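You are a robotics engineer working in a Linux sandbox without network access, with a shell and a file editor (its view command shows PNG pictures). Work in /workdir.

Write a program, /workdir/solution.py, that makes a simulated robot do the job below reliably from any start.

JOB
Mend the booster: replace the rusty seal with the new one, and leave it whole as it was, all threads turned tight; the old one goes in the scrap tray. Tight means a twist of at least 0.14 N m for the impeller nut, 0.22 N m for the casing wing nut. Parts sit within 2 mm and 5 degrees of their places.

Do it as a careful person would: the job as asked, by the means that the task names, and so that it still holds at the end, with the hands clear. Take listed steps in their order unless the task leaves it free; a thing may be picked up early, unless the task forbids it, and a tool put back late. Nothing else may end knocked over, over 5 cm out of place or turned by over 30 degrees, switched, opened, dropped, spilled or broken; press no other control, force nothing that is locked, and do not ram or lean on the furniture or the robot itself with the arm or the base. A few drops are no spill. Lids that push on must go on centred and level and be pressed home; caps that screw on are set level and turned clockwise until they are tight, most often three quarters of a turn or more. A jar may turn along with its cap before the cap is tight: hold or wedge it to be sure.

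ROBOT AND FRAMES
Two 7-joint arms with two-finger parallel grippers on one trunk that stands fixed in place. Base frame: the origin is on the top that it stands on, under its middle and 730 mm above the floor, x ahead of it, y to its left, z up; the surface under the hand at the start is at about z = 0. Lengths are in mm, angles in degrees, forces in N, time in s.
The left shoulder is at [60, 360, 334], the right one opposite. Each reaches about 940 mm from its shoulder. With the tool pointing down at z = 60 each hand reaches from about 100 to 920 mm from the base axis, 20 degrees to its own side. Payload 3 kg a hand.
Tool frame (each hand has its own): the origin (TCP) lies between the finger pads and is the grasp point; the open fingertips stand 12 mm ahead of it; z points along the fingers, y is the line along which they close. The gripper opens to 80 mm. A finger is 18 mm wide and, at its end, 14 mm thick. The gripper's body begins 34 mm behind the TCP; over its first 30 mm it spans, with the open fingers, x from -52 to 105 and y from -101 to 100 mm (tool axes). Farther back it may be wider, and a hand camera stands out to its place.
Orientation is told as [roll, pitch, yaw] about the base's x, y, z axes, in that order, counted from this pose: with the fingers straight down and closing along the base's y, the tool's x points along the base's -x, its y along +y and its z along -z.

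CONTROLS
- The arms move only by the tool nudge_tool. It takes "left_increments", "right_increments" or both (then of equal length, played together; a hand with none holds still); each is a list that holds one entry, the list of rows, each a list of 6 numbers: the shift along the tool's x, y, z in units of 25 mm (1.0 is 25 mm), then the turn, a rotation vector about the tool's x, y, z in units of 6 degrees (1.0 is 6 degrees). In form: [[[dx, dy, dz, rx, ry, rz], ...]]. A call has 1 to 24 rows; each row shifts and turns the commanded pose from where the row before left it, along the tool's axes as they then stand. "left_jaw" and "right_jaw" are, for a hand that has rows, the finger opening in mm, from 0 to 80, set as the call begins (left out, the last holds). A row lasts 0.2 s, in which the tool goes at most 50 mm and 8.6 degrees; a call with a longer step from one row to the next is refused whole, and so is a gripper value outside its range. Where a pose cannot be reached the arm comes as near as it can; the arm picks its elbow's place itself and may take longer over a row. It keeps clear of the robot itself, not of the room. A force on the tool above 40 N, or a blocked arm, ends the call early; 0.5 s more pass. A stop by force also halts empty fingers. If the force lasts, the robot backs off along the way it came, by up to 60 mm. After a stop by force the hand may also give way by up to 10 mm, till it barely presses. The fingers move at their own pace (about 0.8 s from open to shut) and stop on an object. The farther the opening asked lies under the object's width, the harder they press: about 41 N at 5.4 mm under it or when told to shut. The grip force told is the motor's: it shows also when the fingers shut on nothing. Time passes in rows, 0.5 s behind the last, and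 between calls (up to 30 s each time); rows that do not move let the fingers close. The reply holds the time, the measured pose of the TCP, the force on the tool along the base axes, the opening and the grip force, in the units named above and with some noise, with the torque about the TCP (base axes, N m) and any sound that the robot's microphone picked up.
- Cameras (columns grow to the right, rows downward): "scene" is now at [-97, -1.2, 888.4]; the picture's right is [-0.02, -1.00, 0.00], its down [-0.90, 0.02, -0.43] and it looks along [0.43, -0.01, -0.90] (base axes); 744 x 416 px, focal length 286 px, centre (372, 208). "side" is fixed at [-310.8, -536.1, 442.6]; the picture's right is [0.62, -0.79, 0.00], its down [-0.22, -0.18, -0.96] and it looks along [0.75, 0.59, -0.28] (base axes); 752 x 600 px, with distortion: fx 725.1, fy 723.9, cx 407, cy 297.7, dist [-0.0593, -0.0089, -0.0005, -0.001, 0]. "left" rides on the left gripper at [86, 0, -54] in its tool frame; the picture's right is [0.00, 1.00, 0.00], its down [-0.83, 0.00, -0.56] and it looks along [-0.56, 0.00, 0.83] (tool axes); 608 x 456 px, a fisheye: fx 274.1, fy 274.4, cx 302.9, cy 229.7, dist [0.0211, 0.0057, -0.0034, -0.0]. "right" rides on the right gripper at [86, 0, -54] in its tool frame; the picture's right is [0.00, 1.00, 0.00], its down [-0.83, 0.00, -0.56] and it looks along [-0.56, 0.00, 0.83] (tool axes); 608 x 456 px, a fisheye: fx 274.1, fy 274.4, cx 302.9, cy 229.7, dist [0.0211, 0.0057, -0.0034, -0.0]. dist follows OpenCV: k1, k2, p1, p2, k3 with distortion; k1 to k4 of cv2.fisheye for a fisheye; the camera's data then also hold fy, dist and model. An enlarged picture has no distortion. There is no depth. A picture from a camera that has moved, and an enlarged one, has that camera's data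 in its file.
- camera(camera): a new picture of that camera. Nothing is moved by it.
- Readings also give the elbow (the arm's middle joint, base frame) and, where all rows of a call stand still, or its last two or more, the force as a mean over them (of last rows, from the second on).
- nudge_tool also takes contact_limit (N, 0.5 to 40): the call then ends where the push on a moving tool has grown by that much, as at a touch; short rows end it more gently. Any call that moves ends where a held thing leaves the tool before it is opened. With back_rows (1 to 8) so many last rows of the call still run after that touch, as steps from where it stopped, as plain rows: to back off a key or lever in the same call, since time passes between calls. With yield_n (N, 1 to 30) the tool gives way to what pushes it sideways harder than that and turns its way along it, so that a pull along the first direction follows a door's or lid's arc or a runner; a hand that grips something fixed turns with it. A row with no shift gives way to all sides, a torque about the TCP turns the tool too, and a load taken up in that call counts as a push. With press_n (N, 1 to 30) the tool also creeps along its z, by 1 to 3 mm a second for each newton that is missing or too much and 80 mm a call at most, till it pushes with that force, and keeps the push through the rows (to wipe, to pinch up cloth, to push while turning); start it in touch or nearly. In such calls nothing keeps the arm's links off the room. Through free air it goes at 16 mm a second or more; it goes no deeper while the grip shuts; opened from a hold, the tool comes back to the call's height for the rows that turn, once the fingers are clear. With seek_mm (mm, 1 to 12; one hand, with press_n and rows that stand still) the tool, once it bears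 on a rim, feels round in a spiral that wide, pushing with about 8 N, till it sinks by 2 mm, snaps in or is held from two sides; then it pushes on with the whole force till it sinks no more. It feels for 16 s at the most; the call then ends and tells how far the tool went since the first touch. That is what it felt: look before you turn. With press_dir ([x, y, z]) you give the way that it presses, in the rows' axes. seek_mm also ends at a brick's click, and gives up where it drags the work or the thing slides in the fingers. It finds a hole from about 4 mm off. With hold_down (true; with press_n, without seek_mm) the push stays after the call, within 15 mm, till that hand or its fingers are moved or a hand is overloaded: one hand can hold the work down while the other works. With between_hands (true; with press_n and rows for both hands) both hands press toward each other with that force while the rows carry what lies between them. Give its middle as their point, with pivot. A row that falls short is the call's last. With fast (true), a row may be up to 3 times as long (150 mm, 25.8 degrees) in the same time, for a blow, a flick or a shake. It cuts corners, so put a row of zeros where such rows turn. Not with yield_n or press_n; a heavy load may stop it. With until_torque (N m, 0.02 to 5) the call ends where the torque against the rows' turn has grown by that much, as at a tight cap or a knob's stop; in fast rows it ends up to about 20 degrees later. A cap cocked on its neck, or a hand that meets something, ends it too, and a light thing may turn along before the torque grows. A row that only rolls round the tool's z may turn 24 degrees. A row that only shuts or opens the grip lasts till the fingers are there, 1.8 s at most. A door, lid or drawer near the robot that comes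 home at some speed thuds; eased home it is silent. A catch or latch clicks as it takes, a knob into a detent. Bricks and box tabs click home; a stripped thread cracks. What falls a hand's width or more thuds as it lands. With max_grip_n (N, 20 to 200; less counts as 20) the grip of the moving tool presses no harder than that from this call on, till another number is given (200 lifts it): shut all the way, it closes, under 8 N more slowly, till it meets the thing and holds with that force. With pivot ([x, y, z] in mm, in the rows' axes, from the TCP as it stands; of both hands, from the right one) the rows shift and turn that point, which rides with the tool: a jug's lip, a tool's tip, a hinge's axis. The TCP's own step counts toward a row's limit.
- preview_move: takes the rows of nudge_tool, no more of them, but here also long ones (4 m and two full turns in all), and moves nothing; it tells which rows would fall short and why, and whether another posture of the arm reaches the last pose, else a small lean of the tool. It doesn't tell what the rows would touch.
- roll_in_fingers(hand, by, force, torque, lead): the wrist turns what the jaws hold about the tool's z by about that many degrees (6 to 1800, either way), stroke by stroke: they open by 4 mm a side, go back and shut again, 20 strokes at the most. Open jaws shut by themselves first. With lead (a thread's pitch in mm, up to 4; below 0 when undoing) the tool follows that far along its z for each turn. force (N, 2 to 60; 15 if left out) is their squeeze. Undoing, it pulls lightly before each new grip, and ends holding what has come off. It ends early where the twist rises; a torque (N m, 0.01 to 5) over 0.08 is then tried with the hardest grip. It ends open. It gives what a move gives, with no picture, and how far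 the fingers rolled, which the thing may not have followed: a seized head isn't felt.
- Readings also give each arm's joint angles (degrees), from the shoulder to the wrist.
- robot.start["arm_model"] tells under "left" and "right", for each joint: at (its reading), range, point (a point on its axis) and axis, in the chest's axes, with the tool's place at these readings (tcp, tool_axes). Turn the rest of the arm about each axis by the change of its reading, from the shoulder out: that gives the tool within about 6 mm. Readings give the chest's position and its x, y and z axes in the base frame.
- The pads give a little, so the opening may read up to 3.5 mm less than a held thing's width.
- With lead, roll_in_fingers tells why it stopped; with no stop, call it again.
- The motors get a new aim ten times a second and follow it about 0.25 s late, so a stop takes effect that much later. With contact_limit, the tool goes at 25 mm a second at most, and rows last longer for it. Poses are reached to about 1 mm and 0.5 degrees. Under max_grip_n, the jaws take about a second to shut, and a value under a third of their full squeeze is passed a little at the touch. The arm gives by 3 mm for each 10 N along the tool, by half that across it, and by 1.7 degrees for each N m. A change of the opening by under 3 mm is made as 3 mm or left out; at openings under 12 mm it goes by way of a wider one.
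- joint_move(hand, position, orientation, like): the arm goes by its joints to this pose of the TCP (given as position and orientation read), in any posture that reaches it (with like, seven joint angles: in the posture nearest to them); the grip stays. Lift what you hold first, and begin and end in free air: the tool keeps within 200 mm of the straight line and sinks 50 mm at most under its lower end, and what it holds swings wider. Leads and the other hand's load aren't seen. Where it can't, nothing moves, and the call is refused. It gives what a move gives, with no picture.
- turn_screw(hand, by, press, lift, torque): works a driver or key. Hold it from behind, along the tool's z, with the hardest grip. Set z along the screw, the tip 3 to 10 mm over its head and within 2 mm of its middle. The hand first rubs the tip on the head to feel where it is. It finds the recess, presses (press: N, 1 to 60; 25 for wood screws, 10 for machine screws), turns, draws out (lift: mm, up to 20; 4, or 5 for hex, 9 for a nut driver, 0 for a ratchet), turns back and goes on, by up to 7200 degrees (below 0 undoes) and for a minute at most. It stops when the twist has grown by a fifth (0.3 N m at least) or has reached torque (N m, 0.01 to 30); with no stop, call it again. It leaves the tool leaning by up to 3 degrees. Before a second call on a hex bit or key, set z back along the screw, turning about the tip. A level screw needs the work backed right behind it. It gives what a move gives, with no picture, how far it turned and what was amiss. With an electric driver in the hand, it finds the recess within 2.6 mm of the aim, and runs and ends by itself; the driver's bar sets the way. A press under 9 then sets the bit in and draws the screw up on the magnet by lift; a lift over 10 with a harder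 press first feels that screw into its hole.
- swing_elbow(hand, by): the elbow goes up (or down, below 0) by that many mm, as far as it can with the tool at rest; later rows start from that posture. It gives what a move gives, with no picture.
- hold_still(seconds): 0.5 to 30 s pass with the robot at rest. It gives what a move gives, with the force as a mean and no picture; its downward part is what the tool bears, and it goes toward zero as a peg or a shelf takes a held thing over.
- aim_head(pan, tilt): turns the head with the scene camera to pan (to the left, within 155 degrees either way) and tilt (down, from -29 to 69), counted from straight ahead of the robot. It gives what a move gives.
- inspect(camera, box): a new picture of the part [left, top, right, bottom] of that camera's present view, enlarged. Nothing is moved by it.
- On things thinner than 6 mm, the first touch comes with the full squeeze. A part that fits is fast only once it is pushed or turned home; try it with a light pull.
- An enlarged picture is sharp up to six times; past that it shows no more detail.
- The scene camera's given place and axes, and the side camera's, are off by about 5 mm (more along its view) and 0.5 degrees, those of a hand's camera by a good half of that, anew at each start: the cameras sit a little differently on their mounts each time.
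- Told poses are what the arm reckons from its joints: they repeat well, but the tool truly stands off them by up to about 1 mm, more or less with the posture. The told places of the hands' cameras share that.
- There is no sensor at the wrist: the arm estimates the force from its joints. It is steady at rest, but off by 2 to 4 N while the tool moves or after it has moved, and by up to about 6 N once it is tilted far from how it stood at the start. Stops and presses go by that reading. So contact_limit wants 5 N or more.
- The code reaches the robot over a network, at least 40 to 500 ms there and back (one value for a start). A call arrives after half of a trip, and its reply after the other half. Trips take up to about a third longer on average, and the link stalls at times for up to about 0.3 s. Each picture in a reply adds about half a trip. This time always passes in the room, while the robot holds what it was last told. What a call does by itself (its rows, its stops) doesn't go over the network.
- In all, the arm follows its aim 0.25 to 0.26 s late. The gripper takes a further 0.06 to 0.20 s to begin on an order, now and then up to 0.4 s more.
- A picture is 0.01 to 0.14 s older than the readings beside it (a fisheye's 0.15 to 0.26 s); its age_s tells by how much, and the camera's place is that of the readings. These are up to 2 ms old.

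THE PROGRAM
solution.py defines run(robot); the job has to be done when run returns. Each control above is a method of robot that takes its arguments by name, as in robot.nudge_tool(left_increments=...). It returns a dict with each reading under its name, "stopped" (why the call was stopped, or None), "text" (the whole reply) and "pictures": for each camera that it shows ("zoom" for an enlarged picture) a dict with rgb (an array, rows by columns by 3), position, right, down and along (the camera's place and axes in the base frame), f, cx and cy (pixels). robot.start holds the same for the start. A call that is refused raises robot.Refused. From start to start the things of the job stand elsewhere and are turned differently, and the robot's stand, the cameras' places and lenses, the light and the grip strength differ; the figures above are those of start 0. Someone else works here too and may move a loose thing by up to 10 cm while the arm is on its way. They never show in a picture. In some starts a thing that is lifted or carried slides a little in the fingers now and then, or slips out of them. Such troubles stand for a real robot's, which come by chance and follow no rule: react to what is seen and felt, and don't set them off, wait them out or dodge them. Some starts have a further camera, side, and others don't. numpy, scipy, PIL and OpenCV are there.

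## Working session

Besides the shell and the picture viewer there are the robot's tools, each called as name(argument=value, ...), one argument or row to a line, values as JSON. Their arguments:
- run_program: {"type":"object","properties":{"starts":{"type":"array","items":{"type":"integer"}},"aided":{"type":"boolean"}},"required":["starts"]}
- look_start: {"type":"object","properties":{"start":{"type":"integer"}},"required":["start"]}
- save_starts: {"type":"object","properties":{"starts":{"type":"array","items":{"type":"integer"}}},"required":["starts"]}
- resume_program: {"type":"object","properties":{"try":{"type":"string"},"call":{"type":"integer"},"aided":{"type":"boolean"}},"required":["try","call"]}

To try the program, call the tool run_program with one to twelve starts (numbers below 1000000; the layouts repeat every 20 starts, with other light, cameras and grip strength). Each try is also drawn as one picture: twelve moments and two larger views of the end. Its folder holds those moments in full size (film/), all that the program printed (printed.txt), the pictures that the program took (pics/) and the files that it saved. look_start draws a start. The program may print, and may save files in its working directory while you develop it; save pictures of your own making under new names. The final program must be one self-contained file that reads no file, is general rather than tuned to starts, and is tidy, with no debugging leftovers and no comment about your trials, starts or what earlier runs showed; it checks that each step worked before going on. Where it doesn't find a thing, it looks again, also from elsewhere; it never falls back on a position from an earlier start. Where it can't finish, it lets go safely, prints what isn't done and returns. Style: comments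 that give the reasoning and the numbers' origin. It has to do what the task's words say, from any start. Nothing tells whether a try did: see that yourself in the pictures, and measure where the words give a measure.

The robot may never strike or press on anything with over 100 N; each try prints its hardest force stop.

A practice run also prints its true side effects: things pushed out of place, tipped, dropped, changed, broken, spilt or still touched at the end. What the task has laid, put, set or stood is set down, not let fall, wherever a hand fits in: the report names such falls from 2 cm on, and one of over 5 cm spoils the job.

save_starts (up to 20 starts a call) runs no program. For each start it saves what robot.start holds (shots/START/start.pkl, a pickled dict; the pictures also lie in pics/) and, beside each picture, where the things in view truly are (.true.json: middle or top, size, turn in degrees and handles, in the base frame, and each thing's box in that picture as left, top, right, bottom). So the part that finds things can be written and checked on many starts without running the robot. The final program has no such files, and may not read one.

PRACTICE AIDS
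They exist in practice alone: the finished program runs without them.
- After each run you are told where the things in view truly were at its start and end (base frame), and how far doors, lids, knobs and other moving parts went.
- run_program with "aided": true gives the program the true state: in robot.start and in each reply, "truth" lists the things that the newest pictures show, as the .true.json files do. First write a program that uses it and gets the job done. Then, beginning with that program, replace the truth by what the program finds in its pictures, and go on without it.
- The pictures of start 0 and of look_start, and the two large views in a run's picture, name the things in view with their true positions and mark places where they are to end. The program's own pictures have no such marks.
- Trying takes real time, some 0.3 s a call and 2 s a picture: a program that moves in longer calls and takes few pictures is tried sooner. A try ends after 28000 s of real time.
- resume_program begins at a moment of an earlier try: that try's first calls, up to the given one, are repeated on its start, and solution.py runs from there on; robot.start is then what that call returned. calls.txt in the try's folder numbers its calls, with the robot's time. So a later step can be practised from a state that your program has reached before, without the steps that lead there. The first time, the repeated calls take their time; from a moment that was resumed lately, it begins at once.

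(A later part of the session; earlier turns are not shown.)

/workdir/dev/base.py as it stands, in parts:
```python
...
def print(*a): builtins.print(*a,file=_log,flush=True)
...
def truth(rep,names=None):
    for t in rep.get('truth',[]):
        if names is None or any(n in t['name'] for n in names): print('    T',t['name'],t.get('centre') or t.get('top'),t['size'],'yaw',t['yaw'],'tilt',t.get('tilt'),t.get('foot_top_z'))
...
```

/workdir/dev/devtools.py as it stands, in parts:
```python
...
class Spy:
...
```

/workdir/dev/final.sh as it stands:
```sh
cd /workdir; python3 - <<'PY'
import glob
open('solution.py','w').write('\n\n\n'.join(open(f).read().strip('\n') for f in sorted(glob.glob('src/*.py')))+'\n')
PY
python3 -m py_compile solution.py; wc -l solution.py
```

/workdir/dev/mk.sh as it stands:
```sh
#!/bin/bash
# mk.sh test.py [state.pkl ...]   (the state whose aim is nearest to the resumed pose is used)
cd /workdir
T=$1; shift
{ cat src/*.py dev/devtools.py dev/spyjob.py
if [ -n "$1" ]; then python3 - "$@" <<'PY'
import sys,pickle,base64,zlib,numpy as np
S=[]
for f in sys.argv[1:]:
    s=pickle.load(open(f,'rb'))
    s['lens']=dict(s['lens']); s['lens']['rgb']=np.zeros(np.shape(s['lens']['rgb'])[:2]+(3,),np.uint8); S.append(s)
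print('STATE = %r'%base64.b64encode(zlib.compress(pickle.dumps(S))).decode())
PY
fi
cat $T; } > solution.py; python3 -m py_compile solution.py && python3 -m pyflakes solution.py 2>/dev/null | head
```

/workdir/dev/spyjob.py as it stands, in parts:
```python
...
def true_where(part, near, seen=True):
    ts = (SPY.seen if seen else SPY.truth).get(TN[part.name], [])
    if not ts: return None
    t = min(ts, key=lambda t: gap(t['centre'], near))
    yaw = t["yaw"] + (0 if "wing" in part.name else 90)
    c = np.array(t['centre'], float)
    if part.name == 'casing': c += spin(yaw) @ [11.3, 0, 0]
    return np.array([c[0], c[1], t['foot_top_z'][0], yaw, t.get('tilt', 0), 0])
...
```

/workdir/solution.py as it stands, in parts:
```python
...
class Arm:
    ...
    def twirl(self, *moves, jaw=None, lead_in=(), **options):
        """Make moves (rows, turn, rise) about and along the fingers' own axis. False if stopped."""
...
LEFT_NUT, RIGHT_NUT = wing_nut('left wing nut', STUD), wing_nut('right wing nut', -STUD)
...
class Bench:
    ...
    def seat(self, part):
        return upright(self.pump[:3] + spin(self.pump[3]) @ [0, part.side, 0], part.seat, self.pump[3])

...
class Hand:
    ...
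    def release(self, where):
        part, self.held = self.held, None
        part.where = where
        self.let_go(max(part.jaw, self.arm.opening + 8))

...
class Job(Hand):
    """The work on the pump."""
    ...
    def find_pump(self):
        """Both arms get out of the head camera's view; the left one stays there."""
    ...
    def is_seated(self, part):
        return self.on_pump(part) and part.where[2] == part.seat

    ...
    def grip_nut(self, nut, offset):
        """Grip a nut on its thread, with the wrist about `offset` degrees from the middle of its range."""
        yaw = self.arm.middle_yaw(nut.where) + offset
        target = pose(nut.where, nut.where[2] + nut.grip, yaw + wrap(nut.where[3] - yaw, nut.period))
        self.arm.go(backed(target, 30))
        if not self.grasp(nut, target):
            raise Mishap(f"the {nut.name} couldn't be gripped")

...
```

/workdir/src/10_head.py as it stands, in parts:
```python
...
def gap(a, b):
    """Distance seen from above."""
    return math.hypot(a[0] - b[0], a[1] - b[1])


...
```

```bash
cd /workdir && diff dev/bak/src_v13/30_vision.py src/30_vision.py; sed -n '166,186p;238,268p' src/30_vision.py
```

```text
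176,177c176,177
<     def misfits(trial):
<         return np.append(misfit(view, placed(strokes, where + trial @ freedom), matched), 0.5 * trial)
---
>     def misfits(amounts):
>         return np.append(misfit(view, placed(strokes, where + amounts @ freedom), matched), 0.5 * amounts)
259,261c259,261
<         def misfits(trial):
<             outline = placed(strokes, unpack(trial))
<             return np.concatenate([trial / expected]
---
>         def misfits(amounts):
>             outline = placed(strokes, unpack(amounts))
>             return np.concatenate([amounts / expected]

def refine(view, strokes, where, freedom):
    """Pull an outline onto the picture's edges.

    Each row of `freedom` is a change of `where` that is to be expected. Returns the pose and the
    share of the outline that lies on an edge.
    """
    def edges_near(there, reach, pixels):
        return match(view, placed(strokes, there), max(reach * view.scale(where[:3]), pixels))

    def misfits(amounts):
        return np.append(misfit(view, placed(strokes, where + amounts @ freedom), matched), 0.5 * amounts)

    amounts = np.zeros(len(freedom))
    for reach in (1.2, 0.8, 0.5, 0.35):  # mm
        matched = edges_near(where + amounts @ freedom, reach, 1.5)
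        amounts = least_squares(misfits, amounts, loss='soft_l1', f_scale=0.5, max_nfev=12).x
    best = where + amounts @ freedom
    return best, float((edges_near(best, 0.3, 1.0)[2] > 0).mean())



def calibrate(views, strokes, where):
    """The hand camera's mounting error and a fixed part's pose, from views all round that part."""
    def unpack(values):
        for view in views:
            view.correct(values[:6])
        return where + [values[6], values[7], 0, values[8], 0, 0]

    expected = np.array([3, 3, 5, 0.3, 0.3, 0.3, 9, 9, 9])  # the mount's stated tolerance
    values = np.zeros(9)
    for reach in (12.0, 2.0, 0.0, 0.0):
        here = unpack(values)
        matches = []
        for view in views:
            # At first the views disagree by millimetres, so each finds the part on its own.
            own = here
            if reach:
                own = search(view, strokes, [here], grid(reach, 0.5), 0.5)[1]
                own = refine(view, strokes, own, np.diag([1, 1, 2, 1, 0, 0])[:4])[0]
            matches.append(match(view, placed(strokes, own), max(0.4 * view.scale(here[:3]), 1.5)))

        def misfits(amounts):
            outline = placed(strokes, unpack(amounts))
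            return np.concatenate([amounts / expected]
                                  + [misfit(v, outline, m) for v, m in zip(views, matches)])

        values = least_squares(misfits, values, loss='soft_l1', f_scale=0.5, max_nfev=25).x
    shares = [(m[2] > 0).mean() for m in matches]
    return values[:6], unpack(values), shares
```

```bash
cd /workdir && sed -E 's/\btrial\b/guess/g' dev/bak/src_v13/30_vision.py > src/30_vision.py && diff dev/bak/src_v13/30_vision.py src/30_vision.py | grep '^>' ; bash dev/final.sh && python3 dev/lint.py; rm -rf dev/bak/src_v14; cp -r src dev/bak/src_v14; cp solution.py dev/bak/solution_v14.py; grep -c -E "SPY|pickle|truth" solution.py; tail -3 solution.py
```

```text
>     def misfits(guess):
>         return np.append(misfit(view, placed(strokes, where + guess @ freedom), matched), 0.5 * guess)
>         def misfits(guess):
>             outline = placed(strokes, unpack(guess))
>             return np.concatenate([guess / expected]
1956 solution.py
0

def run(robot):
    Job(robot).mend()
```

run_program(
  starts=[505,506,508,509,510,511,512,513,514,515,516,517],
)

```text
start 505: the program ran to its end; ended at 1640 s after 923 calls; force stops 0; side effects: none; picture: runs/074_start505/film.png
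truly, at the start (base frame, mm): new seal middle [183.0, 200.0, 8.0], turned 169.0 degrees; blue booster casing middle [243.0, 90.0, 116.0], turned -90.0 degrees; impeller nut middle [255.0, 90.0, 125.0], turned -90.0 degrees; casing wing nut middle [255.0, 148.0, 137.0], turned -90.0 degrees; casing wing nut middle [255.0, 32.0, 137.0], turned -90.0 degrees; scrap tray top [303.0, -55.0, 4.0], turned 18.0 degrees; booster pump leaflet middle [527.0, 169.0, 133.0], turned -82.0 degrees; scrap tray middle [303.0, -55.0, 13.0], turned 18.0 degrees
truly, at the end (base frame, mm): new seal middle [255.0, 90.0, 90.0], turned -83.0 degrees; blue booster casing middle [244.0, 90.0, 116.0], turned -90.0 degrees; impeller nut middle [255.0, 90.0, 125.0], turned 79.0 degrees; casing wing nut middle [255.0, 148.0, 137.0], turned -15.0 degrees; casing wing nut middle [255.0, 32.0, 137.0], turned 34.0 degrees; rusty seal middle [304.0, -56.0, 12.0], turned -88.0 degrees; scrap tray top [303.0, -55.0, 4.0], turned 18.0 degrees; scrap tray middle [303.0, -55.0, 13.0], turned 18.0 degrees; booster pump leaflet middle [527.0, 169.0, 133.0], turned -82.0 degrees
The booster is mended.

start 506: the program ran to its end; ended at 1708 s after 964 calls; force stops 0; side effects: none; picture: runs/074_start506/film.png
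truly, at the start (base frame, mm): new seal middle [276.0, 75.0, 8.0], turned 51.0 degrees; blue booster casing middle [293.0, -60.0, 116.0], turned -90.0 degrees; impeller nut middle [305.0, -60.0, 125.0], turned -90.0 degrees; casing wing nut middle [305.0, -2.0, 137.0], turned -90.0 degrees; casing wing nut middle [305.0, -118.0, 137.0], turned -90.0 degrees; scrap tray top [188.0, -80.0, 4.0], turned 82.0 degrees; booster pump leaflet middle [596.0, 4.0, 133.0], turned -90.0 degrees
truly, at the end (base frame, mm): new seal middle [305.0, -60.0, 90.0], turned -6.0 degrees; blue booster casing middle [294.0, -60.0, 116.0], turned -90.0 degrees; impeller nut middle [305.0, -60.0, 125.0], turned -177.0 degrees; casing wing nut middle [305.0, -2.0, 137.0], turned -50.0 degrees; casing wing nut middle [305.0, -118.0, 137.0], turned 8.0 degrees; rusty seal middle [189.0, -80.0, 12.0], turned -130.0 degrees; scrap tray top [188.0, -80.0, 4.0], turned 82.0 degrees; scrap tray middle [188.0, -80.0, 13.0], turned 82.0 degrees
Trying again: the impeller nut slipped out of the fingers.
Trying again: the casing has slid in the fingers.
The booster is mended.

start 508: the program ran to its end; ended at 1341 s after 886 calls; force stops 0; side effects: none; picture: runs/074_start508/film.png
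truly, at the start (base frame, mm): new seal middle [146.0, -10.0, 8.0], turned 149.0 degrees; blue booster casing middle [294.0, 40.0, 116.0], turned -90.0 degrees; casing wing nut middle [305.0, 98.0, 137.0], turned -90.0 degrees; casing wing nut middle [305.0, -18.0, 137.0], turned -90.0 degrees; scrap tray top [327.0, -103.0, 4.0], turned 70.0 degrees; booster pump leaflet middle [584.0, 97.0, 133.0], turned -83.0 degrees
truly, at the end (base frame, mm): new seal middle [305.0, 40.0, 90.0], turned 103.0 degrees; blue booster casing middle [294.0, 40.0, 116.0], turned -90.0 degrees; casing wing nut middle [305.0, 98.0, 137.0], turned -14.0 degrees; casing wing nut middle [305.0, -18.0, 137.0], turned 24.0 degrees; rusty seal middle [327.0, -103.0, 12.0], turned -95.0 degrees; scrap tray top [327.0, -103.0, 4.0], turned 70.0 degrees; scrap tray middle [327.0, -103.0, 13.0], turned 70.0 degrees; booster pump leaflet middle [584.0, 97.0, 133.0], turned -83.0 degrees
The booster is mended.

start 509: the program ran to its end; ended at 1774 s after 910 calls; force stops 0; side effects: none; picture: runs/074_start509/film.png
truly, at the start (base frame, mm): new seal middle [253.0, 170.0, 8.0], turned -162.0 degrees; closed pump impeller middle [255.0, 40.0, 113.0], turned -90.0 degrees; blue booster casing middle [243.0, 40.0, 116.0], turned -90.0 degrees; impeller nut middle [255.0, 40.0, 125.0], turned -90.0 degrees; casing wing nut middle [255.0, 98.0, 137.0], turned -90.0 degrees; casing wing nut middle [255.0, -18.0, 137.0], turned -90.0 degrees; scrap tray top [253.0, -102.0, 4.0], turned 93.0 degrees; booster pump leaflet middle [546.0, -22.0, 133.0], turned -89.0 degrees; scrap tray middle [253.0, -102.0, 13.0], turned 93.0 degrees
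truly, at the end (base frame, mm): new seal middle [255.0, 40.0, 90.0], turned 161.0 degrees; closed pump impeller middle [255.0, 40.0, 113.0], turned -99.0 degrees; blue booster casing middle [243.0, 40.0, 116.0], turned -90.0 degrees; impeller nut middle [255.0, 40.0, 125.0], turned 68.0 degrees; casing wing nut middle [255.0, 98.0, 137.0], turned -34.0 degrees; casing wing nut middle [255.0, -18.0, 137.0], turned 32.0 degrees; rusty seal middle [253.0, -102.0, 12.0], turned -88.0 degrees; scrap tray top [253.0, -102.0, 4.0], turned 93.0 degrees; scrap tray middle [253.0, -102.0, 13.0], turned 93.0 degrees; booster pump leaflet middle [546.0, -22.0, 133.0], turned -89.0 degrees
The booster is mended.

start 510: the program ran to its end; ended at 2001 s after 1048 calls; force stops 0; side effects: none; picture: runs/074_start510/film.png
truly, at the start (base frame, mm): new seal middle [125.0, 119.0, 8.0], turned -32.0 degrees; blue booster casing middle [243.0, -10.0, 116.0], turned -90.0 degrees; impeller nut middle [255.0, -10.0, 125.0], turned -90.0 degrees; casing wing nut middle [255.0, 48.0, 137.0], turned -90.0 degrees; casing wing nut middle [255.0, -68.0, 137.0], turned -90.0 degrees; scrap tray top [258.0, -160.0, 4.0], turned -36.0 degrees; booster pump leaflet middle [494.0, -46.0, 133.0], turned -83.0 degrees
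truly, at the end (base frame, mm): new seal middle [255.0, -10.0, 90.0], turned -69.0 degrees; blue booster casing middle [244.0, -10.0, 116.0], turned -90.0 degrees; impeller nut middle [255.0, -10.0, 125.0], turned 76.0 degrees; casing wing nut middle [255.0, 48.0, 137.0], turned 4.0 degrees; casing wing nut middle [255.0, -68.0, 137.0], turned 43.0 degrees; rusty seal middle [259.0, -157.0, 12.0], turned 64.0 degrees; scrap tray top [258.0, -160.0, 4.0], turned -36.0 degrees; scrap tray middle [258.0, -160.0, 13.0], turned -36.0 degrees; booster pump leaflet middle [495.0, -41.0, 133.0], turned -83.0 degrees
Trying again: the left wing nut slipped out of the fingers.
The booster is mended.

start 511: the program ran to its end; ended at 1696 s after 915 calls; force stops 0; side effects: none; picture: runs/074_start511/film.png
truly, at the start (base frame, mm): new seal middle [138.0, -4.0, 8.0], turned 173.0 degrees; blue booster casing middle [293.0, 40.0, 116.0], turned -90.0 degrees; impeller nut middle [305.0, 40.0, 125.0], turned -90.0 degrees; casing wing nut middle [305.0, 98.0, 137.0], turned -90.0 degrees; casing wing nut middle [305.0, -18.0, 137.0], turned -90.0 degrees; scrap tray top [256.0, -85.0, 4.0], turned -173.0 degrees; booster pump leaflet middle [503.0, -89.0, 133.0], turned -92.0 degrees; scrap tray middle [256.0, -85.0, 13.0], turned -173.0 degrees
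truly, at the end (base frame, mm): new seal middle [305.0, 40.0, 90.0], turned 99.0 degrees; blue booster casing middle [294.0, 40.0, 116.0], turned -90.0 degrees; casing wing nut middle [305.0, 98.0, 137.0], turned 173.0 degrees; casing wing nut middle [305.0, -18.0, 137.0], turned 30.0 degrees; rusty seal middle [256.0, -85.0, 12.0], turned -82.0 degrees; scrap tray top [256.0, -85.0, 4.0], turned -173.0 degrees; scrap tray middle [256.0, -85.0, 13.0], turned -173.0 degrees; booster pump leaflet middle [503.0, -89.0, 133.0], turned -92.0 degrees
The booster is mended.

start 512: the program ran to its end; ended at 1006 s after 646 calls; force stops 0; side effects: none; picture: runs/074_start512/film.png
truly, at the start (base frame, mm): new seal middle [105.0, 128.0, 8.0], turned -45.0 degrees; blue booster casing middle [243.0, 90.0, 116.0], turned -90.0 degrees; impeller nut middle [255.0, 90.0, 125.0], turned -90.0 degrees; casing wing nut middle [255.0, 148.0, 137.0], turned -90.0 degrees; casing wing nut middle [255.0, 32.0, 137.0], turned -90.0 degrees; scrap tray top [238.0, -51.0, 4.0], turned 12.0 degrees; booster pump leaflet middle [465.0, -4.0, 133.0], turned -84.0 degrees
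truly, at the end (base frame, mm): new seal middle [105.0, 128.0, 8.0], turned -45.0 degrees; white seal spacer middle [255.0, 90.0, 103.0], turned -90.0 degrees; closed pump impeller middle [319.0, -23.0, 6.0], turned -123.0 degrees; blue booster casing middle [385.0, -354.0, 34.0], turned -30.0 degrees; impeller nut middle [135.0, -45.0, 7.0], turned 0.0 degrees; casing wing nut middle [255.0, 254.0, 10.0], turned -89.0 degrees; casing wing nut middle [329.0, 286.0, 10.0], turned -99.0 degrees; rusty seal middle [255.0, 90.0, 90.0], turned -90.0 degrees; scrap tray top [236.0, -51.0, 4.0], turned 12.0 degrees; booster pump leaflet middle [465.0, -4.0, 133.0], turned -84.0 degrees; scrap tray middle [236.0, -51.0, 13.0], turned 12.0 degrees
Trying again: the impeller slipped out of the fingers.
Trying again: the impeller slipped out of the fingers.
Stopped: the hand has no room to take the impeller.
Not done: take off the impeller, take off the spacer, scrap the rusty seal, put on the new seal, put on the spacer, put on the impeller, put on the impeller nut, tighten the impeller nut, put on the casing, put on the right wing nut, put on the left wing nut, tighten the wing nuts, check the scrap tray.

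start 513: the program ran to its end; ended at 1585 s after 906 calls; force stops 1, the hardest at 41 N; side effects: none; picture: runs/074_start513/film.png
truly, at the start (base frame, mm): new seal middle [240.0, 118.0, 8.0], turned -117.0 degrees; closed pump impeller middle [255.0, -10.0, 113.0], turned -90.0 degrees; blue booster casing middle [243.0, -10.0, 116.0], turned -90.0 degrees; impeller nut middle [255.0, -10.0, 125.0], turned -90.0 degrees; casing wing nut middle [255.0, 48.0, 137.0], turned -90.0 degrees; casing wing nut middle [255.0, -68.0, 137.0], turned -90.0 degrees; scrap tray top [279.0, -159.0, 4.0], turned 53.0 degrees; booster pump leaflet middle [528.0, -111.0, 133.0], turned -91.0 degrees; scrap tray middle [279.0, -159.0, 13.0], turned 53.0 degrees
truly, at the end (base frame, mm): new seal middle [255.0, -10.0, 90.0], turned -167.0 degrees; closed pump impeller middle [255.0, -10.0, 113.0], turned -90.0 degrees; blue booster casing middle [244.0, -10.0, 116.0], turned -90.0 degrees; impeller nut middle [255.0, -10.0, 125.0], turned 73.0 degrees; casing wing nut middle [255.0, 48.0, 137.0], turned -12.0 degrees; casing wing nut middle [255.0, -68.0, 137.0], turned 33.0 degrees; rusty seal middle [294.0, -157.0, 12.0], turned -69.0 degrees; scrap tray top [279.0, -159.0, 4.0], turned 53.0 degrees; scrap tray middle [279.0, -159.0, 13.0], turned 53.0 degrees; booster pump leaflet middle [528.0, -111.0, 133.0], turned -91.0 degrees
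The booster is mended.

start 514: the program ran to its end; ended at 1685 s after 985 calls; force stops 0; side effects: none; picture: runs/074_start514/film.png
truly, at the start (base frame, mm): new seal middle [428.0, 175.0, 8.0], turned -164.0 degrees; blue booster casing middle [293.0, 90.0, 116.0], turned -90.0 degrees; impeller nut middle [305.0, 90.0, 125.0], turned -90.0 degrees; casing wing nut middle [305.0, 148.0, 137.0], turned -90.0 degrees; casing wing nut middle [305.0, 32.0, 137.0], turned -90.0 degrees; scrap tray top [324.0, -66.0, 4.0], turned -126.0 degrees; booster pump leaflet middle [596.0, 168.0, 133.0], turned -97.0 degrees; scrap tray middle [324.0, -66.0, 13.0], turned -126.0 degrees
truly, at the end (base frame, mm): new seal middle [305.0, 90.0, 90.0], turned -77.0 degrees; blue booster casing middle [294.0, 91.0, 116.0], turned -90.0 degrees; impeller nut middle [305.0, 90.0, 125.0], turned 74.0 degrees; casing wing nut middle [305.0, 148.0, 137.0], turned -4.0 degrees; casing wing nut middle [305.0, 32.0, 137.0], turned 27.0 degrees; rusty seal middle [324.0, -65.0, 12.0], turned -81.0 degrees; scrap tray top [324.0, -66.0, 4.0], turned -126.0 degrees; scrap tray middle [324.0, -66.0, 13.0], turned -126.0 degrees; booster pump leaflet middle [596.0, 168.0, 133.0], turned -97.0 degrees
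Trying again: the casing slipped out of the fingers.
The booster is mended.

start 515: the program ran to its end; ended at 1624 s after 1013 calls; force stops 0; side effects: none; picture: runs/074_start515/film.png
truly, at the start (base frame, mm): new seal middle [82.0, 62.0, 8.0], turned 88.0 degrees; blue booster casing middle [294.0, 40.0, 116.0], turned -90.0 degrees; casing wing nut middle [305.0, 98.0, 137.0], turned -90.0 degrees; casing wing nut middle [305.0, -18.0, 137.0], turned -90.0 degrees; scrap tray top [271.0, -99.0, 4.0], turned -144.0 degrees; booster pump leaflet middle [488.0, 70.0, 133.0], turned -92.0 degrees
truly, at the end (base frame, mm): new seal middle [305.0, 40.0, 90.0], turned -36.0 degrees; blue booster casing middle [293.0, 41.0, 116.0], turned -90.0 degrees; casing wing nut middle [305.0, 98.0, 137.0], turned -30.0 degrees; casing wing nut middle [305.0, -18.0, 137.0], turned -59.0 degrees; rusty seal middle [272.0, -98.0, 12.0], turned -86.0 degrees; scrap tray top [271.0, -99.0, 4.0], turned -144.0 degrees; scrap tray middle [271.0, -99.0, 13.0], turned -144.0 degrees; booster pump leaflet middle [488.0, 70.0, 133.0], turned -92.0 degrees
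The booster is mended.

start 516: the program ran to its end; ended at 1394 s after 927 calls; force stops 0; side effects: none; picture: runs/074_start516/film.png
truly, at the start (base frame, mm): new seal middle [313.0, 282.0, 8.0], turned 51.0 degrees; closed pump impeller middle [305.0, 140.0, 113.0], turned -90.0 degrees; blue booster casing middle [294.0, 140.0, 116.0], turned -90.0 degrees; impeller nut middle [305.0, 140.0, 125.0], turned -90.0 degrees; casing wing nut middle [305.0, 198.0, 137.0], turned -90.0 degrees; casing wing nut middle [305.0, 82.0, 137.0], turned -90.0 degrees; scrap tray top [273.0, 2.0, 4.0], turned -11.0 degrees; booster pump leaflet middle [552.0, 156.0, 133.0], turned -75.0 degrees; scrap tray middle [273.0, 2.0, 13.0], turned -11.0 degrees
truly, at the end (base frame, mm): new seal middle [305.0, 140.0, 90.0], turned 18.0 degrees; closed pump impeller middle [305.0, 140.0, 113.0], turned -95.0 degrees; blue booster casing middle [293.0, 140.0, 116.0], turned -90.0 degrees; impeller nut middle [305.0, 140.0, 125.0], turned 75.0 degrees; casing wing nut middle [305.0, 198.0, 137.0], turned -17.0 degrees; casing wing nut middle [305.0, 82.0, 137.0], turned 35.0 degrees; rusty seal middle [272.0, 2.0, 12.0], turned -71.0 degrees; scrap tray top [273.0, 2.0, 4.0], turned -11.0 degrees; scrap tray middle [273.0, 2.0, 13.0], turned -11.0 degrees; booster pump leaflet middle [552.0, 156.0, 133.0], turned -75.0 degrees
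The booster is mended.

start 517: the program ran to its end; ended at 1473 s after 909 calls; force stops 0; side effects: none; picture: runs/074_start517/film.png
truly, at the start (base frame, mm): new seal middle [423.0, -110.0, 8.0], turned -15.0 degrees; blue booster casing middle [293.0, -10.0, 116.0], turned -90.0 degrees; impeller nut middle [305.0, -10.0, 125.0], turned -90.0 degrees; casing wing nut middle [305.0, 48.0, 137.0], turned -90.0 degrees; casing wing nut middle [305.0, -68.0, 137.0], turned -90.0 degrees; scrap tray top [316.0, -159.0, 4.0], turned -130.0 degrees; booster pump leaflet middle [595.0, 47.0, 133.0], turned -82.0 degrees; scrap tray middle [316.0, -159.0, 13.0], turned -130.0 degrees; yellow pole coil middle [314.0, -614.0, 20.0], turned 0.0 degrees; cream cooling fan middle [425.0, -635.0, 10.0], turned -90.0 degrees
truly, at the end (base frame, mm): new seal middle [305.0, -10.0, 90.0], turned 66.0 degrees; blue booster casing middle [293.0, -10.0, 116.0], turned -90.0 degrees; impeller nut middle [305.0, -10.0, 125.0], turned 57.0 degrees; casing wing nut middle [305.0, 48.0, 137.0], turned -18.0 degrees; casing wing nut middle [305.0, -68.0, 137.0], turned 24.0 degrees; rusty seal middle [316.0, -159.0, 12.0], turned -101.0 degrees; scrap tray top [316.0, -159.0, 4.0], turned -130.0 degrees; scrap tray middle [316.0, -159.0, 13.0], turned -130.0 degrees; booster pump leaflet middle [595.0, 47.0, 133.0], turned -82.0 degrees
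The booster is mended.
```

```bash
cd /workdir
ls runs/074_start515 runs/074_start515/film; ls runs/074_start512/pics | tail -8; tail -5 runs/074_start515/calls.txt | cut -c1-400; cat runs/074_start515/printed.txt
```

```text
runs/074_start515:
calls.txt
film
film.png
pics
printed.txt
solution.py

runs/074_start515/film:
00_0s.png
01_42s.png
02_96s.png
03_160s.png
04_260s.png
05_408s.png
06_558s.png
07_728s.png
08_899s.png
09_1105s.png
10_1364s.png
11_1624s.png
679_zoom.json
679_zoom.png
696_zoom.json
696_zoom.png
700_zoom.json
700_zoom.png
701_zoom.json
701_zoom.png
1009 1621.3 s nudge_tool
1010 1622.2 s swing_elbow
1011 1622.4 s inspect
1012 1622.7 s inspect
1013 1624.3 s nudge_tool
The booster is mended.
```

View /workdir/runs/074_start512/film.png

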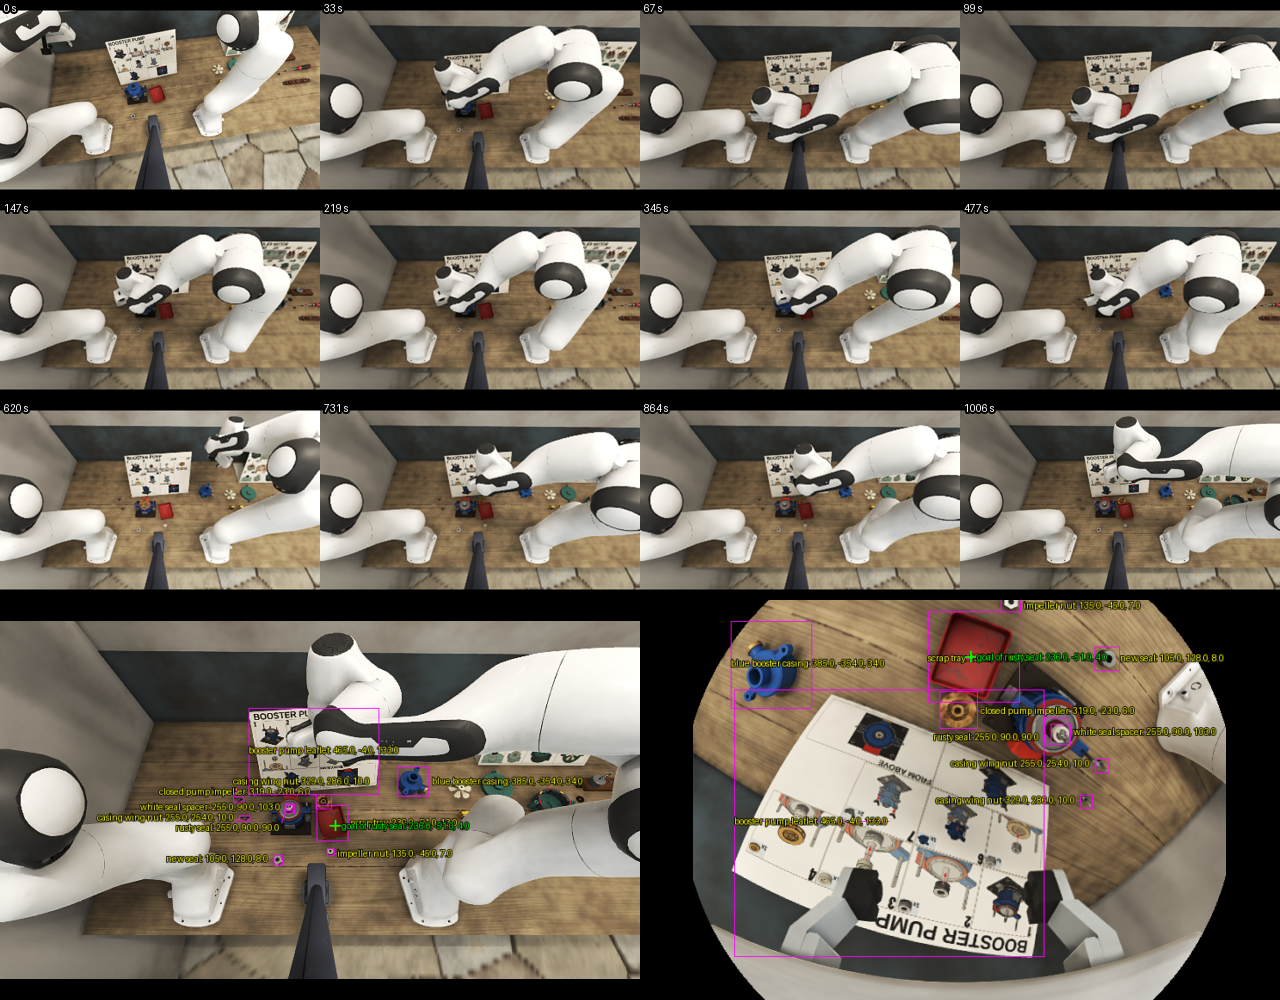

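View /workdir/runs/074_start515/film.png

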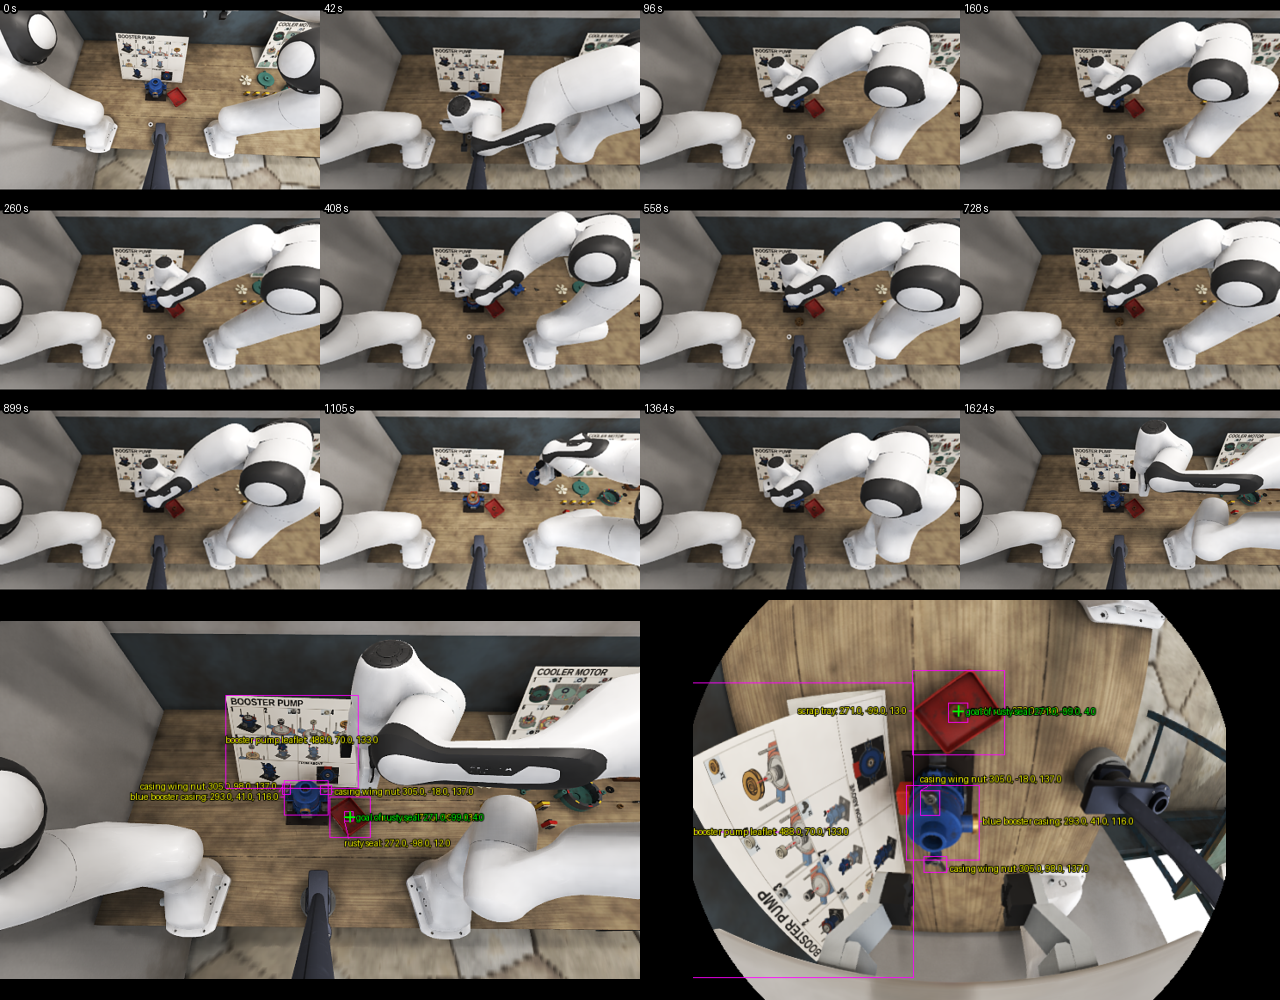

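```bash
cd /workdir && python3 - <<'PY'
import glob
for d in sorted(glob.glob('runs/074_*')):
    runs=[0]
    for l in open(d+'/calls.txt'):
        w=l.split()
        if w[-1]=='inspect': runs.append(0)
        elif w[-1]=='nudge_tool': runs[-1]+=1
    print(d[-3:],[r for r in runs if r>8][-14:])
PY
cat > dev/t52.py <<'PY'
def run(robot):
    global SPY, JOB
    rep = robot.camera(camera='right')
    SPY = Spy(robot)
    SPY.start = dict(robot.start, arm_model={'right': {'point': [[60, -360, 0]]}, 'left': {'point': [[60, 360, 0]]}}, pictures=rep['pictures'])
    JOB = job = Job(SPY); arm = job.arm
    job.find_pump()
    for nut in (RIGHT_NUT, LEFT_NUT):
        job.is_seated(nut); job.grip_nut(nut, 0); row = []
        for i in range(14):
            arm.twirl((1, 3, 0), (2, 0, 0), jaw=0); row.append(arm.twist)
        job.release(job.bench.seat(nut)); print(nut.name, 'undoing, 3 deg steps:', np.array(row))
PY
bash dev/mk.sh dev/t52.py
```

```text
505 [29, 36, 14, 17, 12, 9, 10, 9, 27, 29, 49, 45, 32, 33]
506 [9, 29, 35, 15, 19, 11, 11, 12, 27, 28, 49, 42, 33, 37]
508 [27, 35, 11, 14, 13, 14, 10, 29, 9, 29, 51, 45, 34, 34]
509 [10, 14, 29, 35, 22, 20, 14, 15, 29, 29, 49, 43, 35, 32]
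510 [28, 36, 9, 11, 14, 10, 27, 17, 9, 28, 51, 41, 34, 30]
511 [14, 10, 29, 33, 22, 19, 12, 19, 29, 28, 49, 47, 34, 32]
512 [46, 46, 17, 45, 9, 11, 13, 12, 12, 12]
513 [13, 12, 27, 35, 12, 22, 20, 9, 28, 27, 51, 47, 33, 33]
514 [35, 23, 11, 14, 14, 10, 9, 27, 9, 29, 48, 41, 33, 34]
515 [33, 22, 20, 19, 12, 14, 9, 28, 9, 29, 51, 56, 34, 31]
516 [9, 9, 27, 34, 19, 19, 18, 18, 28, 29, 54, 45, 34, 33]
517 [10, 9, 27, 36, 12, 19, 13, 15, 29, 27, 50, 44, 33, 35]
```

resume_program(
  try="074_start515",
  call=1013,
  aided=true,
)

```text
start 515: the program ran to its end; ended at 1723 s after 73 calls; force stops 0; side effects: none; picture: runs/075_start515/film.png
truly, at the start (base frame, mm): new seal middle [82.0, 62.0, 8.0], turned 88.0 degrees; blue booster casing middle [294.0, 40.0, 116.0], turned -90.0 degrees; casing wing nut middle [305.0, 98.0, 137.0], turned -90.0 degrees; casing wing nut middle [305.0, -18.0, 137.0], turned -90.0 degrees; scrap tray top [271.0, -99.0, 4.0], turned -144.0 degrees; booster pump leaflet middle [488.0, 70.0, 133.0], turned -92.0 degrees
truly, at the end (base frame, mm): new seal middle [305.0, 40.0, 90.0], turned -36.0 degrees; blue booster casing middle [293.0, 41.0, 116.0], turned -91.0 degrees; casing wing nut middle [305.0, 98.0, 137.0], turned -26.0 degrees; casing wing nut middle [305.0, -18.0, 137.0], turned -49.0 degrees; rusty seal middle [272.0, -98.0, 12.0], turned -86.0 degrees; scrap tray top [271.0, -99.0, 4.0], turned -144.0 degrees; booster pump leaflet middle [488.0, 70.0, 133.0], turned -92.0 degrees; scrap tray middle [271.0, -99.0, 13.0], turned -144.0 degrees
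right wing nut undoing, 3 deg steps: [-0.02 -0.26 -0.09 -0.11 -0.04 -0.06 -0.02 -0.08 -0.04  0.   -0.17 -0.22 -0.17 -0.07]
left wing nut undoing, 3 deg steps: [-0.05  0.02 -0.05 -0.12  0.01  0.02 -0.01  0.   -0.08 -0.09 -0.26 -0.76 -0.99 -0.97]
```

```bash
cd /workdir
python3 - <<'PY'
L=[l.split() for l in open('/workdir/runs/074_start515/calls.txt')]
print([int(l[0]) for l in L if l[-1]=='inspect'][-22:])
PY
grep -n "^STEP tighten" runs/073_start495/log.txt; cat > dev/t53.py <<'PY'
def run(robot):
    global SPY, JOB
    rep = robot.camera(camera='right')
    SPY = Spy(robot)
    SPY.start = dict(robot.start, arm_model={'right': {'point': [[60, -360, 0]]}, 'left': {'point': [[60, 360, 0]]}}, pictures=rep['pictures'])
    JOB = job = Job(SPY); arm = job.arm
    job.find_pump()
    def yaw(nut):
        job.robot.camera(camera='right'); t = true_where(nut, job.bench.seat(nut))
        return 999 if t is None or gap(t, job.bench.seat(nut)) > 10 else t[3]
    def steps(nut, turn, n, limit):
        row = []
        for i in range(n):
            arm.twirl((1, turn, 0), (1, 0, 0), jaw=0); tw = arm.twist
            row.append('%.0f:%.2f' % (yaw(nut), tw))
            if abs(tw) > limit: break
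        c = SPY.truth['blue booster casing'][0]
        print(nut.name[0], turn, ' '.join(row), c['centre'], c['tilt'], c['foot_top_z'])
    for nut, offset, plan in PLANS:
        job.is_seated(nut); job.grip_nut(nut, offset)
        for p in plan: steps(nut, *p)
        job.release(job.bench.seat(nut))
PLANS = [(RIGHT_NUT, 40, [(-12, 9, 1.3)]), (RIGHT_NUT, 40, [(-12, 9, 1.3)]), (RIGHT_NUT, 40, [(-8, 12, 1.3)]), (RIGHT_NUT, 20, [(-5, 18, 1.3), (5, 24, 2)])]
PY
bash dev/mk.sh dev/t53.py
```

```text
[653, 654, 655, 666, 688, 694, 704, 713, 719, 726, 737, 766, 771, 780, 792, 823, 826, 882, 940, 976, 1011, 1012]
656:STEP tighten impeller nut 589
937:STEP tighten left wing nut 840
938:STEP tighten right wing nut 840
```

resume_program(
  try="074_start515",
  call=882,
  aided=true,
)

```text
start 515: the program ran to its end; ended at 1657 s after 204 calls; force stops 0; side effects: none; picture: runs/076_start515/film.png
truly, at the start (base frame, mm): new seal middle [82.0, 62.0, 8.0], turned 88.0 degrees; blue booster casing middle [294.0, 40.0, 116.0], turned -90.0 degrees; casing wing nut middle [305.0, 98.0, 137.0], turned -90.0 degrees; casing wing nut middle [305.0, -18.0, 137.0], turned -90.0 degrees; scrap tray top [271.0, -99.0, 4.0], turned -144.0 degrees; booster pump leaflet middle [488.0, 70.0, 133.0], turned -92.0 degrees
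truly, at the end (base frame, mm): new seal middle [305.0, 40.0, 90.0], turned -36.0 degrees; closed pump impeller middle [305.0, 40.0, 113.0], turned -98.0 degrees; blue booster casing middle [293.0, 41.0, 116.0], turned -90.0 degrees; impeller nut middle [305.0, 40.0, 125.0], turned 67.0 degrees; casing wing nut middle [305.0, 98.0, 137.0], turned -30.0 degrees; casing wing nut middle [305.0, -18.0, 137.0], turned 28.0 degrees; rusty seal middle [272.0, -98.0, 12.0], turned -86.0 degrees; scrap tray top [271.0, -99.0, 4.0], turned -144.0 degrees; scrap tray middle [271.0, -99.0, 13.0], turned -144.0 degrees; booster pump leaflet middle [488.0, 70.0, 133.0], turned -92.0 degrees
r -12 -115:0.19 -127:-0.01 -138:0.09 -140:0.00 -149:0.08 -160:0.12 -171:-0.11 -178:-0.01 176:0.00 [293.0, 41.0, 116.0] 0 [82.0, 151.0]
r -12 176:0.15 169:0.03 166:0.01 156:0.14 144:0.00 132:0.11 120:0.11 108:-0.01 97:0.03 [293.0, 41.0, 116.0] 0 [82.0, 150.0]
r -8 97:0.03 96:0.09 96:0.13 91:0.05 84:0.13 77:0.17 69:0.25 61:0.17 53:0.06 45:0.05 38:0.22 29:0.18 [293.0, 41.0, 116.0] 0 [82.0, 150.0]
r -5 29:0.01 29:0.04 29:0.04 29:0.06 29:0.17 28:0.21 23:0.26 19:0.04 14:0.05 9:-0.04 4:0.06 -1:0.19 -6:0.31 -11:0.09 -16:0.37 -20:0.19 -25:0.21 -30:0.16 [293.0, 41.0, 116.0] 0 [82.0, 150.0]
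r 5 -30:-0.12 -30:-0.08 -30:0.00 -29:-0.02 -29:-0.12 -29:0.03 -29:0.04 -29:0.06 -29:-0.05 -29:-0.09 -29:-0.04 -29:-0.05 -27:-0.26 -22:-0.17 -17:-0.05 -12:-0.16 -7:-0.09 -2:-0.04 3:0.01 8:-0.04 13:-0.04 18:-0.14 23:-0.13 28:0.00 [293.0, 41.0, 116.0] 0 [82.0, 150.0]
```

```bash
cd /workdir
python3 - <<'PY'
for r in ('073_start495','074_start511'):
    L=[l.split() for l in open('/workdir/runs/%s/calls.txt'%r)]
    print([int(l[0]) for l in L if l[-1]=='inspect'][-8:])
PY
sed -i 's/^PLANS.*/PLANS = [(RIGHT_NUT, 40, [(-20, 6, 1.3)]), (RIGHT_NUT, 40, [(-12, 9, 1.3)]), (RIGHT_NUT, 60, [(-5, 30, 1.6), (4, 30, 2)])]/' dev/t53.py; bash dev/mk.sh dev/t53.py
```

```text
[810, 840, 843, 895, 941, 976, 1009, 1010]
[710, 739, 741, 792, 841, 877, 913, 914]
```

resume_program(
  try="073_start495",
  call=895,
  aided=true,
)

```text
start 495: the program ran to its end; ended at 1558 s after 175 calls; force stops 1, the hardest at 82 N; side effects: none; picture: runs/077_start495/film.png
truly, at the start (base frame, mm): new seal middle [82.0, 62.0, 8.0], turned 88.0 degrees; blue booster casing middle [293.0, 40.0, 116.0], turned -90.0 degrees; impeller nut middle [305.0, 40.0, 125.0], turned -90.0 degrees; casing wing nut middle [305.0, 98.0, 137.0], turned -90.0 degrees; casing wing nut middle [305.0, -18.0, 137.0], turned -90.0 degrees; scrap tray top [271.0, -99.0, 4.0], turned -144.0 degrees; booster pump leaflet middle [488.0, 70.0, 133.0], turned -92.0 degrees
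truly, at the end (base frame, mm): new seal middle [305.0, 40.0, 90.0], turned 11.0 degrees; closed pump impeller middle [305.0, 40.0, 113.0], turned -73.0 degrees; blue booster casing middle [293.0, 40.0, 116.0], turned -90.0 degrees; impeller nut middle [305.0, 40.0, 125.0], turned 79.0 degrees; casing wing nut middle [305.0, 98.0, 137.0], turned 1.0 degrees; casing wing nut middle [305.0, -18.0, 137.0], turned 78.0 degrees; rusty seal middle [271.0, -99.0, 12.0], turned -85.0 degrees; scrap tray top [271.0, -99.0, 4.0], turned -144.0 degrees; scrap tray middle [271.0, -99.0, 13.0], turned -144.0 degrees; booster pump leaflet middle [488.0, 70.0, 133.0], turned -92.0 degrees
r -20 -149:0.26 -169:0.53 171:0.37 162:0.38 147:0.35 119:0.36 [293.0, 40.0, 116.0] 0 [82.0, 150.0]
r -12 119:0.44 116:0.47 113:0.22 101:0.35 89:0.52 77:0.51 65:0.56 53:0.58 42:0.69 [293.0, 40.0, 116.0] 0 [82.0, 150.0]
r -5 42:0.19 42:0.18 42:0.20 42:0.32 42:0.35 42:0.57 38:0.73 34:0.77 29:0.74 24:0.78 20:0.85 15:0.83 11:0.96 11:1.55 11:1.74 [293.0, 40.0, 116.0] 0 [82.0, 150.0]
r 4 11:1.22 11:1.09 11:0.60 11:0.16 11:0.24 12:0.04 12:-0.01 12:0.10 12:0.18 12:0.09 12:0.07 12:0.18 12:0.19 12:0.34 12:0.02 12:0.16 12:0.22 12:0.17 12:-0.07 14:-0.01 17:-0.08 21:-0.22 25:0.06 30:-0.34 34:-0.29 38:-0.22 42:-0.18 46:-0.19 51:0.02 78:0.04 [293.0, 40.0, 116.0] 0 [82.0, 150.0]
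```

```bash
cd /workdir
grep -E "nudge" runs/077_start495/log.txt | sed -E 's/ q \[.*el \[[^]]*\]//' | cut -c1-260 | tail -16
```

```text
  #145 t1538 nudge r 2 jaw=0.0 [304.7, -17.9, 141.7] [0.2, -0.1, -146.0] F [0.0, -7.6, 0.9] Mz 0.22 op 14.4 g 35.2  
  #147 t1540 nudge r 2 jaw=0.0 [305.2, -17.8, 141.7] [0.1, -0.2, -142.0] F [0.8, -6.4, 1.4] Mz 0.17 op 14.4 g 35.6  
  #149 t1541 nudge r 2 jaw=0.0 [305.2, -17.7, 141.7] [0.2, -0.1, -137.8] F [-0.4, -7.5, 1.8] Mz -0.07 op 14.7 g 36.5  
  #151 t1542 nudge r 2 jaw=0.0 [305.1, -17.9, 141.7] [0.0, -0.1, -134.6] F [-0.4, -7.8, 2.6] Mz -0.01 op 15.0 g 36.3  
  #153 t1543 nudge r 2 jaw=0.0 [305.1, -17.9, 141.8] [-0.1, -0.2, -130.7] F [-0.2, -7.2, 1.7] Mz -0.08 op 15.0 g 35.9  
  #155 t1544 nudge r 2 jaw=0.0 [305.1, -17.9, 141.8] [-0.1, -0.2, -126.5] F [1.2, -5.5, 0.0] Mz -0.22 op 15.0 g 36.2  
  #157 t1545 nudge r 2 jaw=0.0 [305.1, -17.9, 141.8] [-0.1, -0.2, -122.6] F [-0.6, -5.9, 2.1] Mz 0.06 op 15.0 g 35.7  
  #159 t1546 nudge r 2 jaw=0.0 [305.1, -17.9, 141.8] [0.1, -0.3, -118.3] F [0.1, -4.4, 0.5] Mz -0.34 op 15.0 g 36.0  
  #161 t1548 nudge r 2 jaw=0.0 [305.0, -17.9, 141.8] [-0.1, -0.1, -114.4] F [0.5, -5.1, 0.9] Mz -0.29 op 15.0 g 36.4  
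  #163 t1548 nudge r 2 jaw=0.0 [305.0, -17.8, 141.8] [-0.1, -0.2, -110.5] F [-0.1, -5.5, 2.7] Mz -0.22 op 15.0 g 35.5  
  #165 t1550 nudge r 2 jaw=0.0 [305.0, -17.8, 141.8] [-0.1, -0.3, -106.0] F [0.8, -5.5, 1.1] Mz -0.18 op 15.0 g 36.1  
  #167 t1551 nudge r 2 jaw=0.0 [305.0, -17.8, 141.8] [-0.1, -0.2, -102.2] F [-0.2, -6.8, 3.4] Mz -0.19 op 15.0 g 36.1  
  #169 t1552 nudge r 2 jaw=0.0 [305.0, -17.8, 141.8] [0.0, -0.2, -97.9] F [1.8, -4.0, 1.1] Mz 0.02 op 14.8 g 36.0  
  #171 t1555 nudge r 2 jaw=0.0 [306.3, -13.9, 152.5] [0.5, 0.5, -98.1] F [-2.5, -6.6, 6.4] Mz 0.04 op 2.9 g 36.4  1: the force on the tool passed its limit at 82 N (the readings are from after the stop); cmd is now the measured one 
  #173 t1557 nudge r 1 jaw=39.0 [306.3, -13.9, 152.5] [0.5, 0.5, -98.3] F [0.3, -0.7, 1.4] Mz 0.11 op 38.9 g 0.1  
  #174 t1558 nudge r 3  [306.3, -13.6, 181.7] [0.5, 0.5, -97.8] F [-0.4, -1.5, -1.0] Mz 0.25 op 38.9 g 0.2  
```

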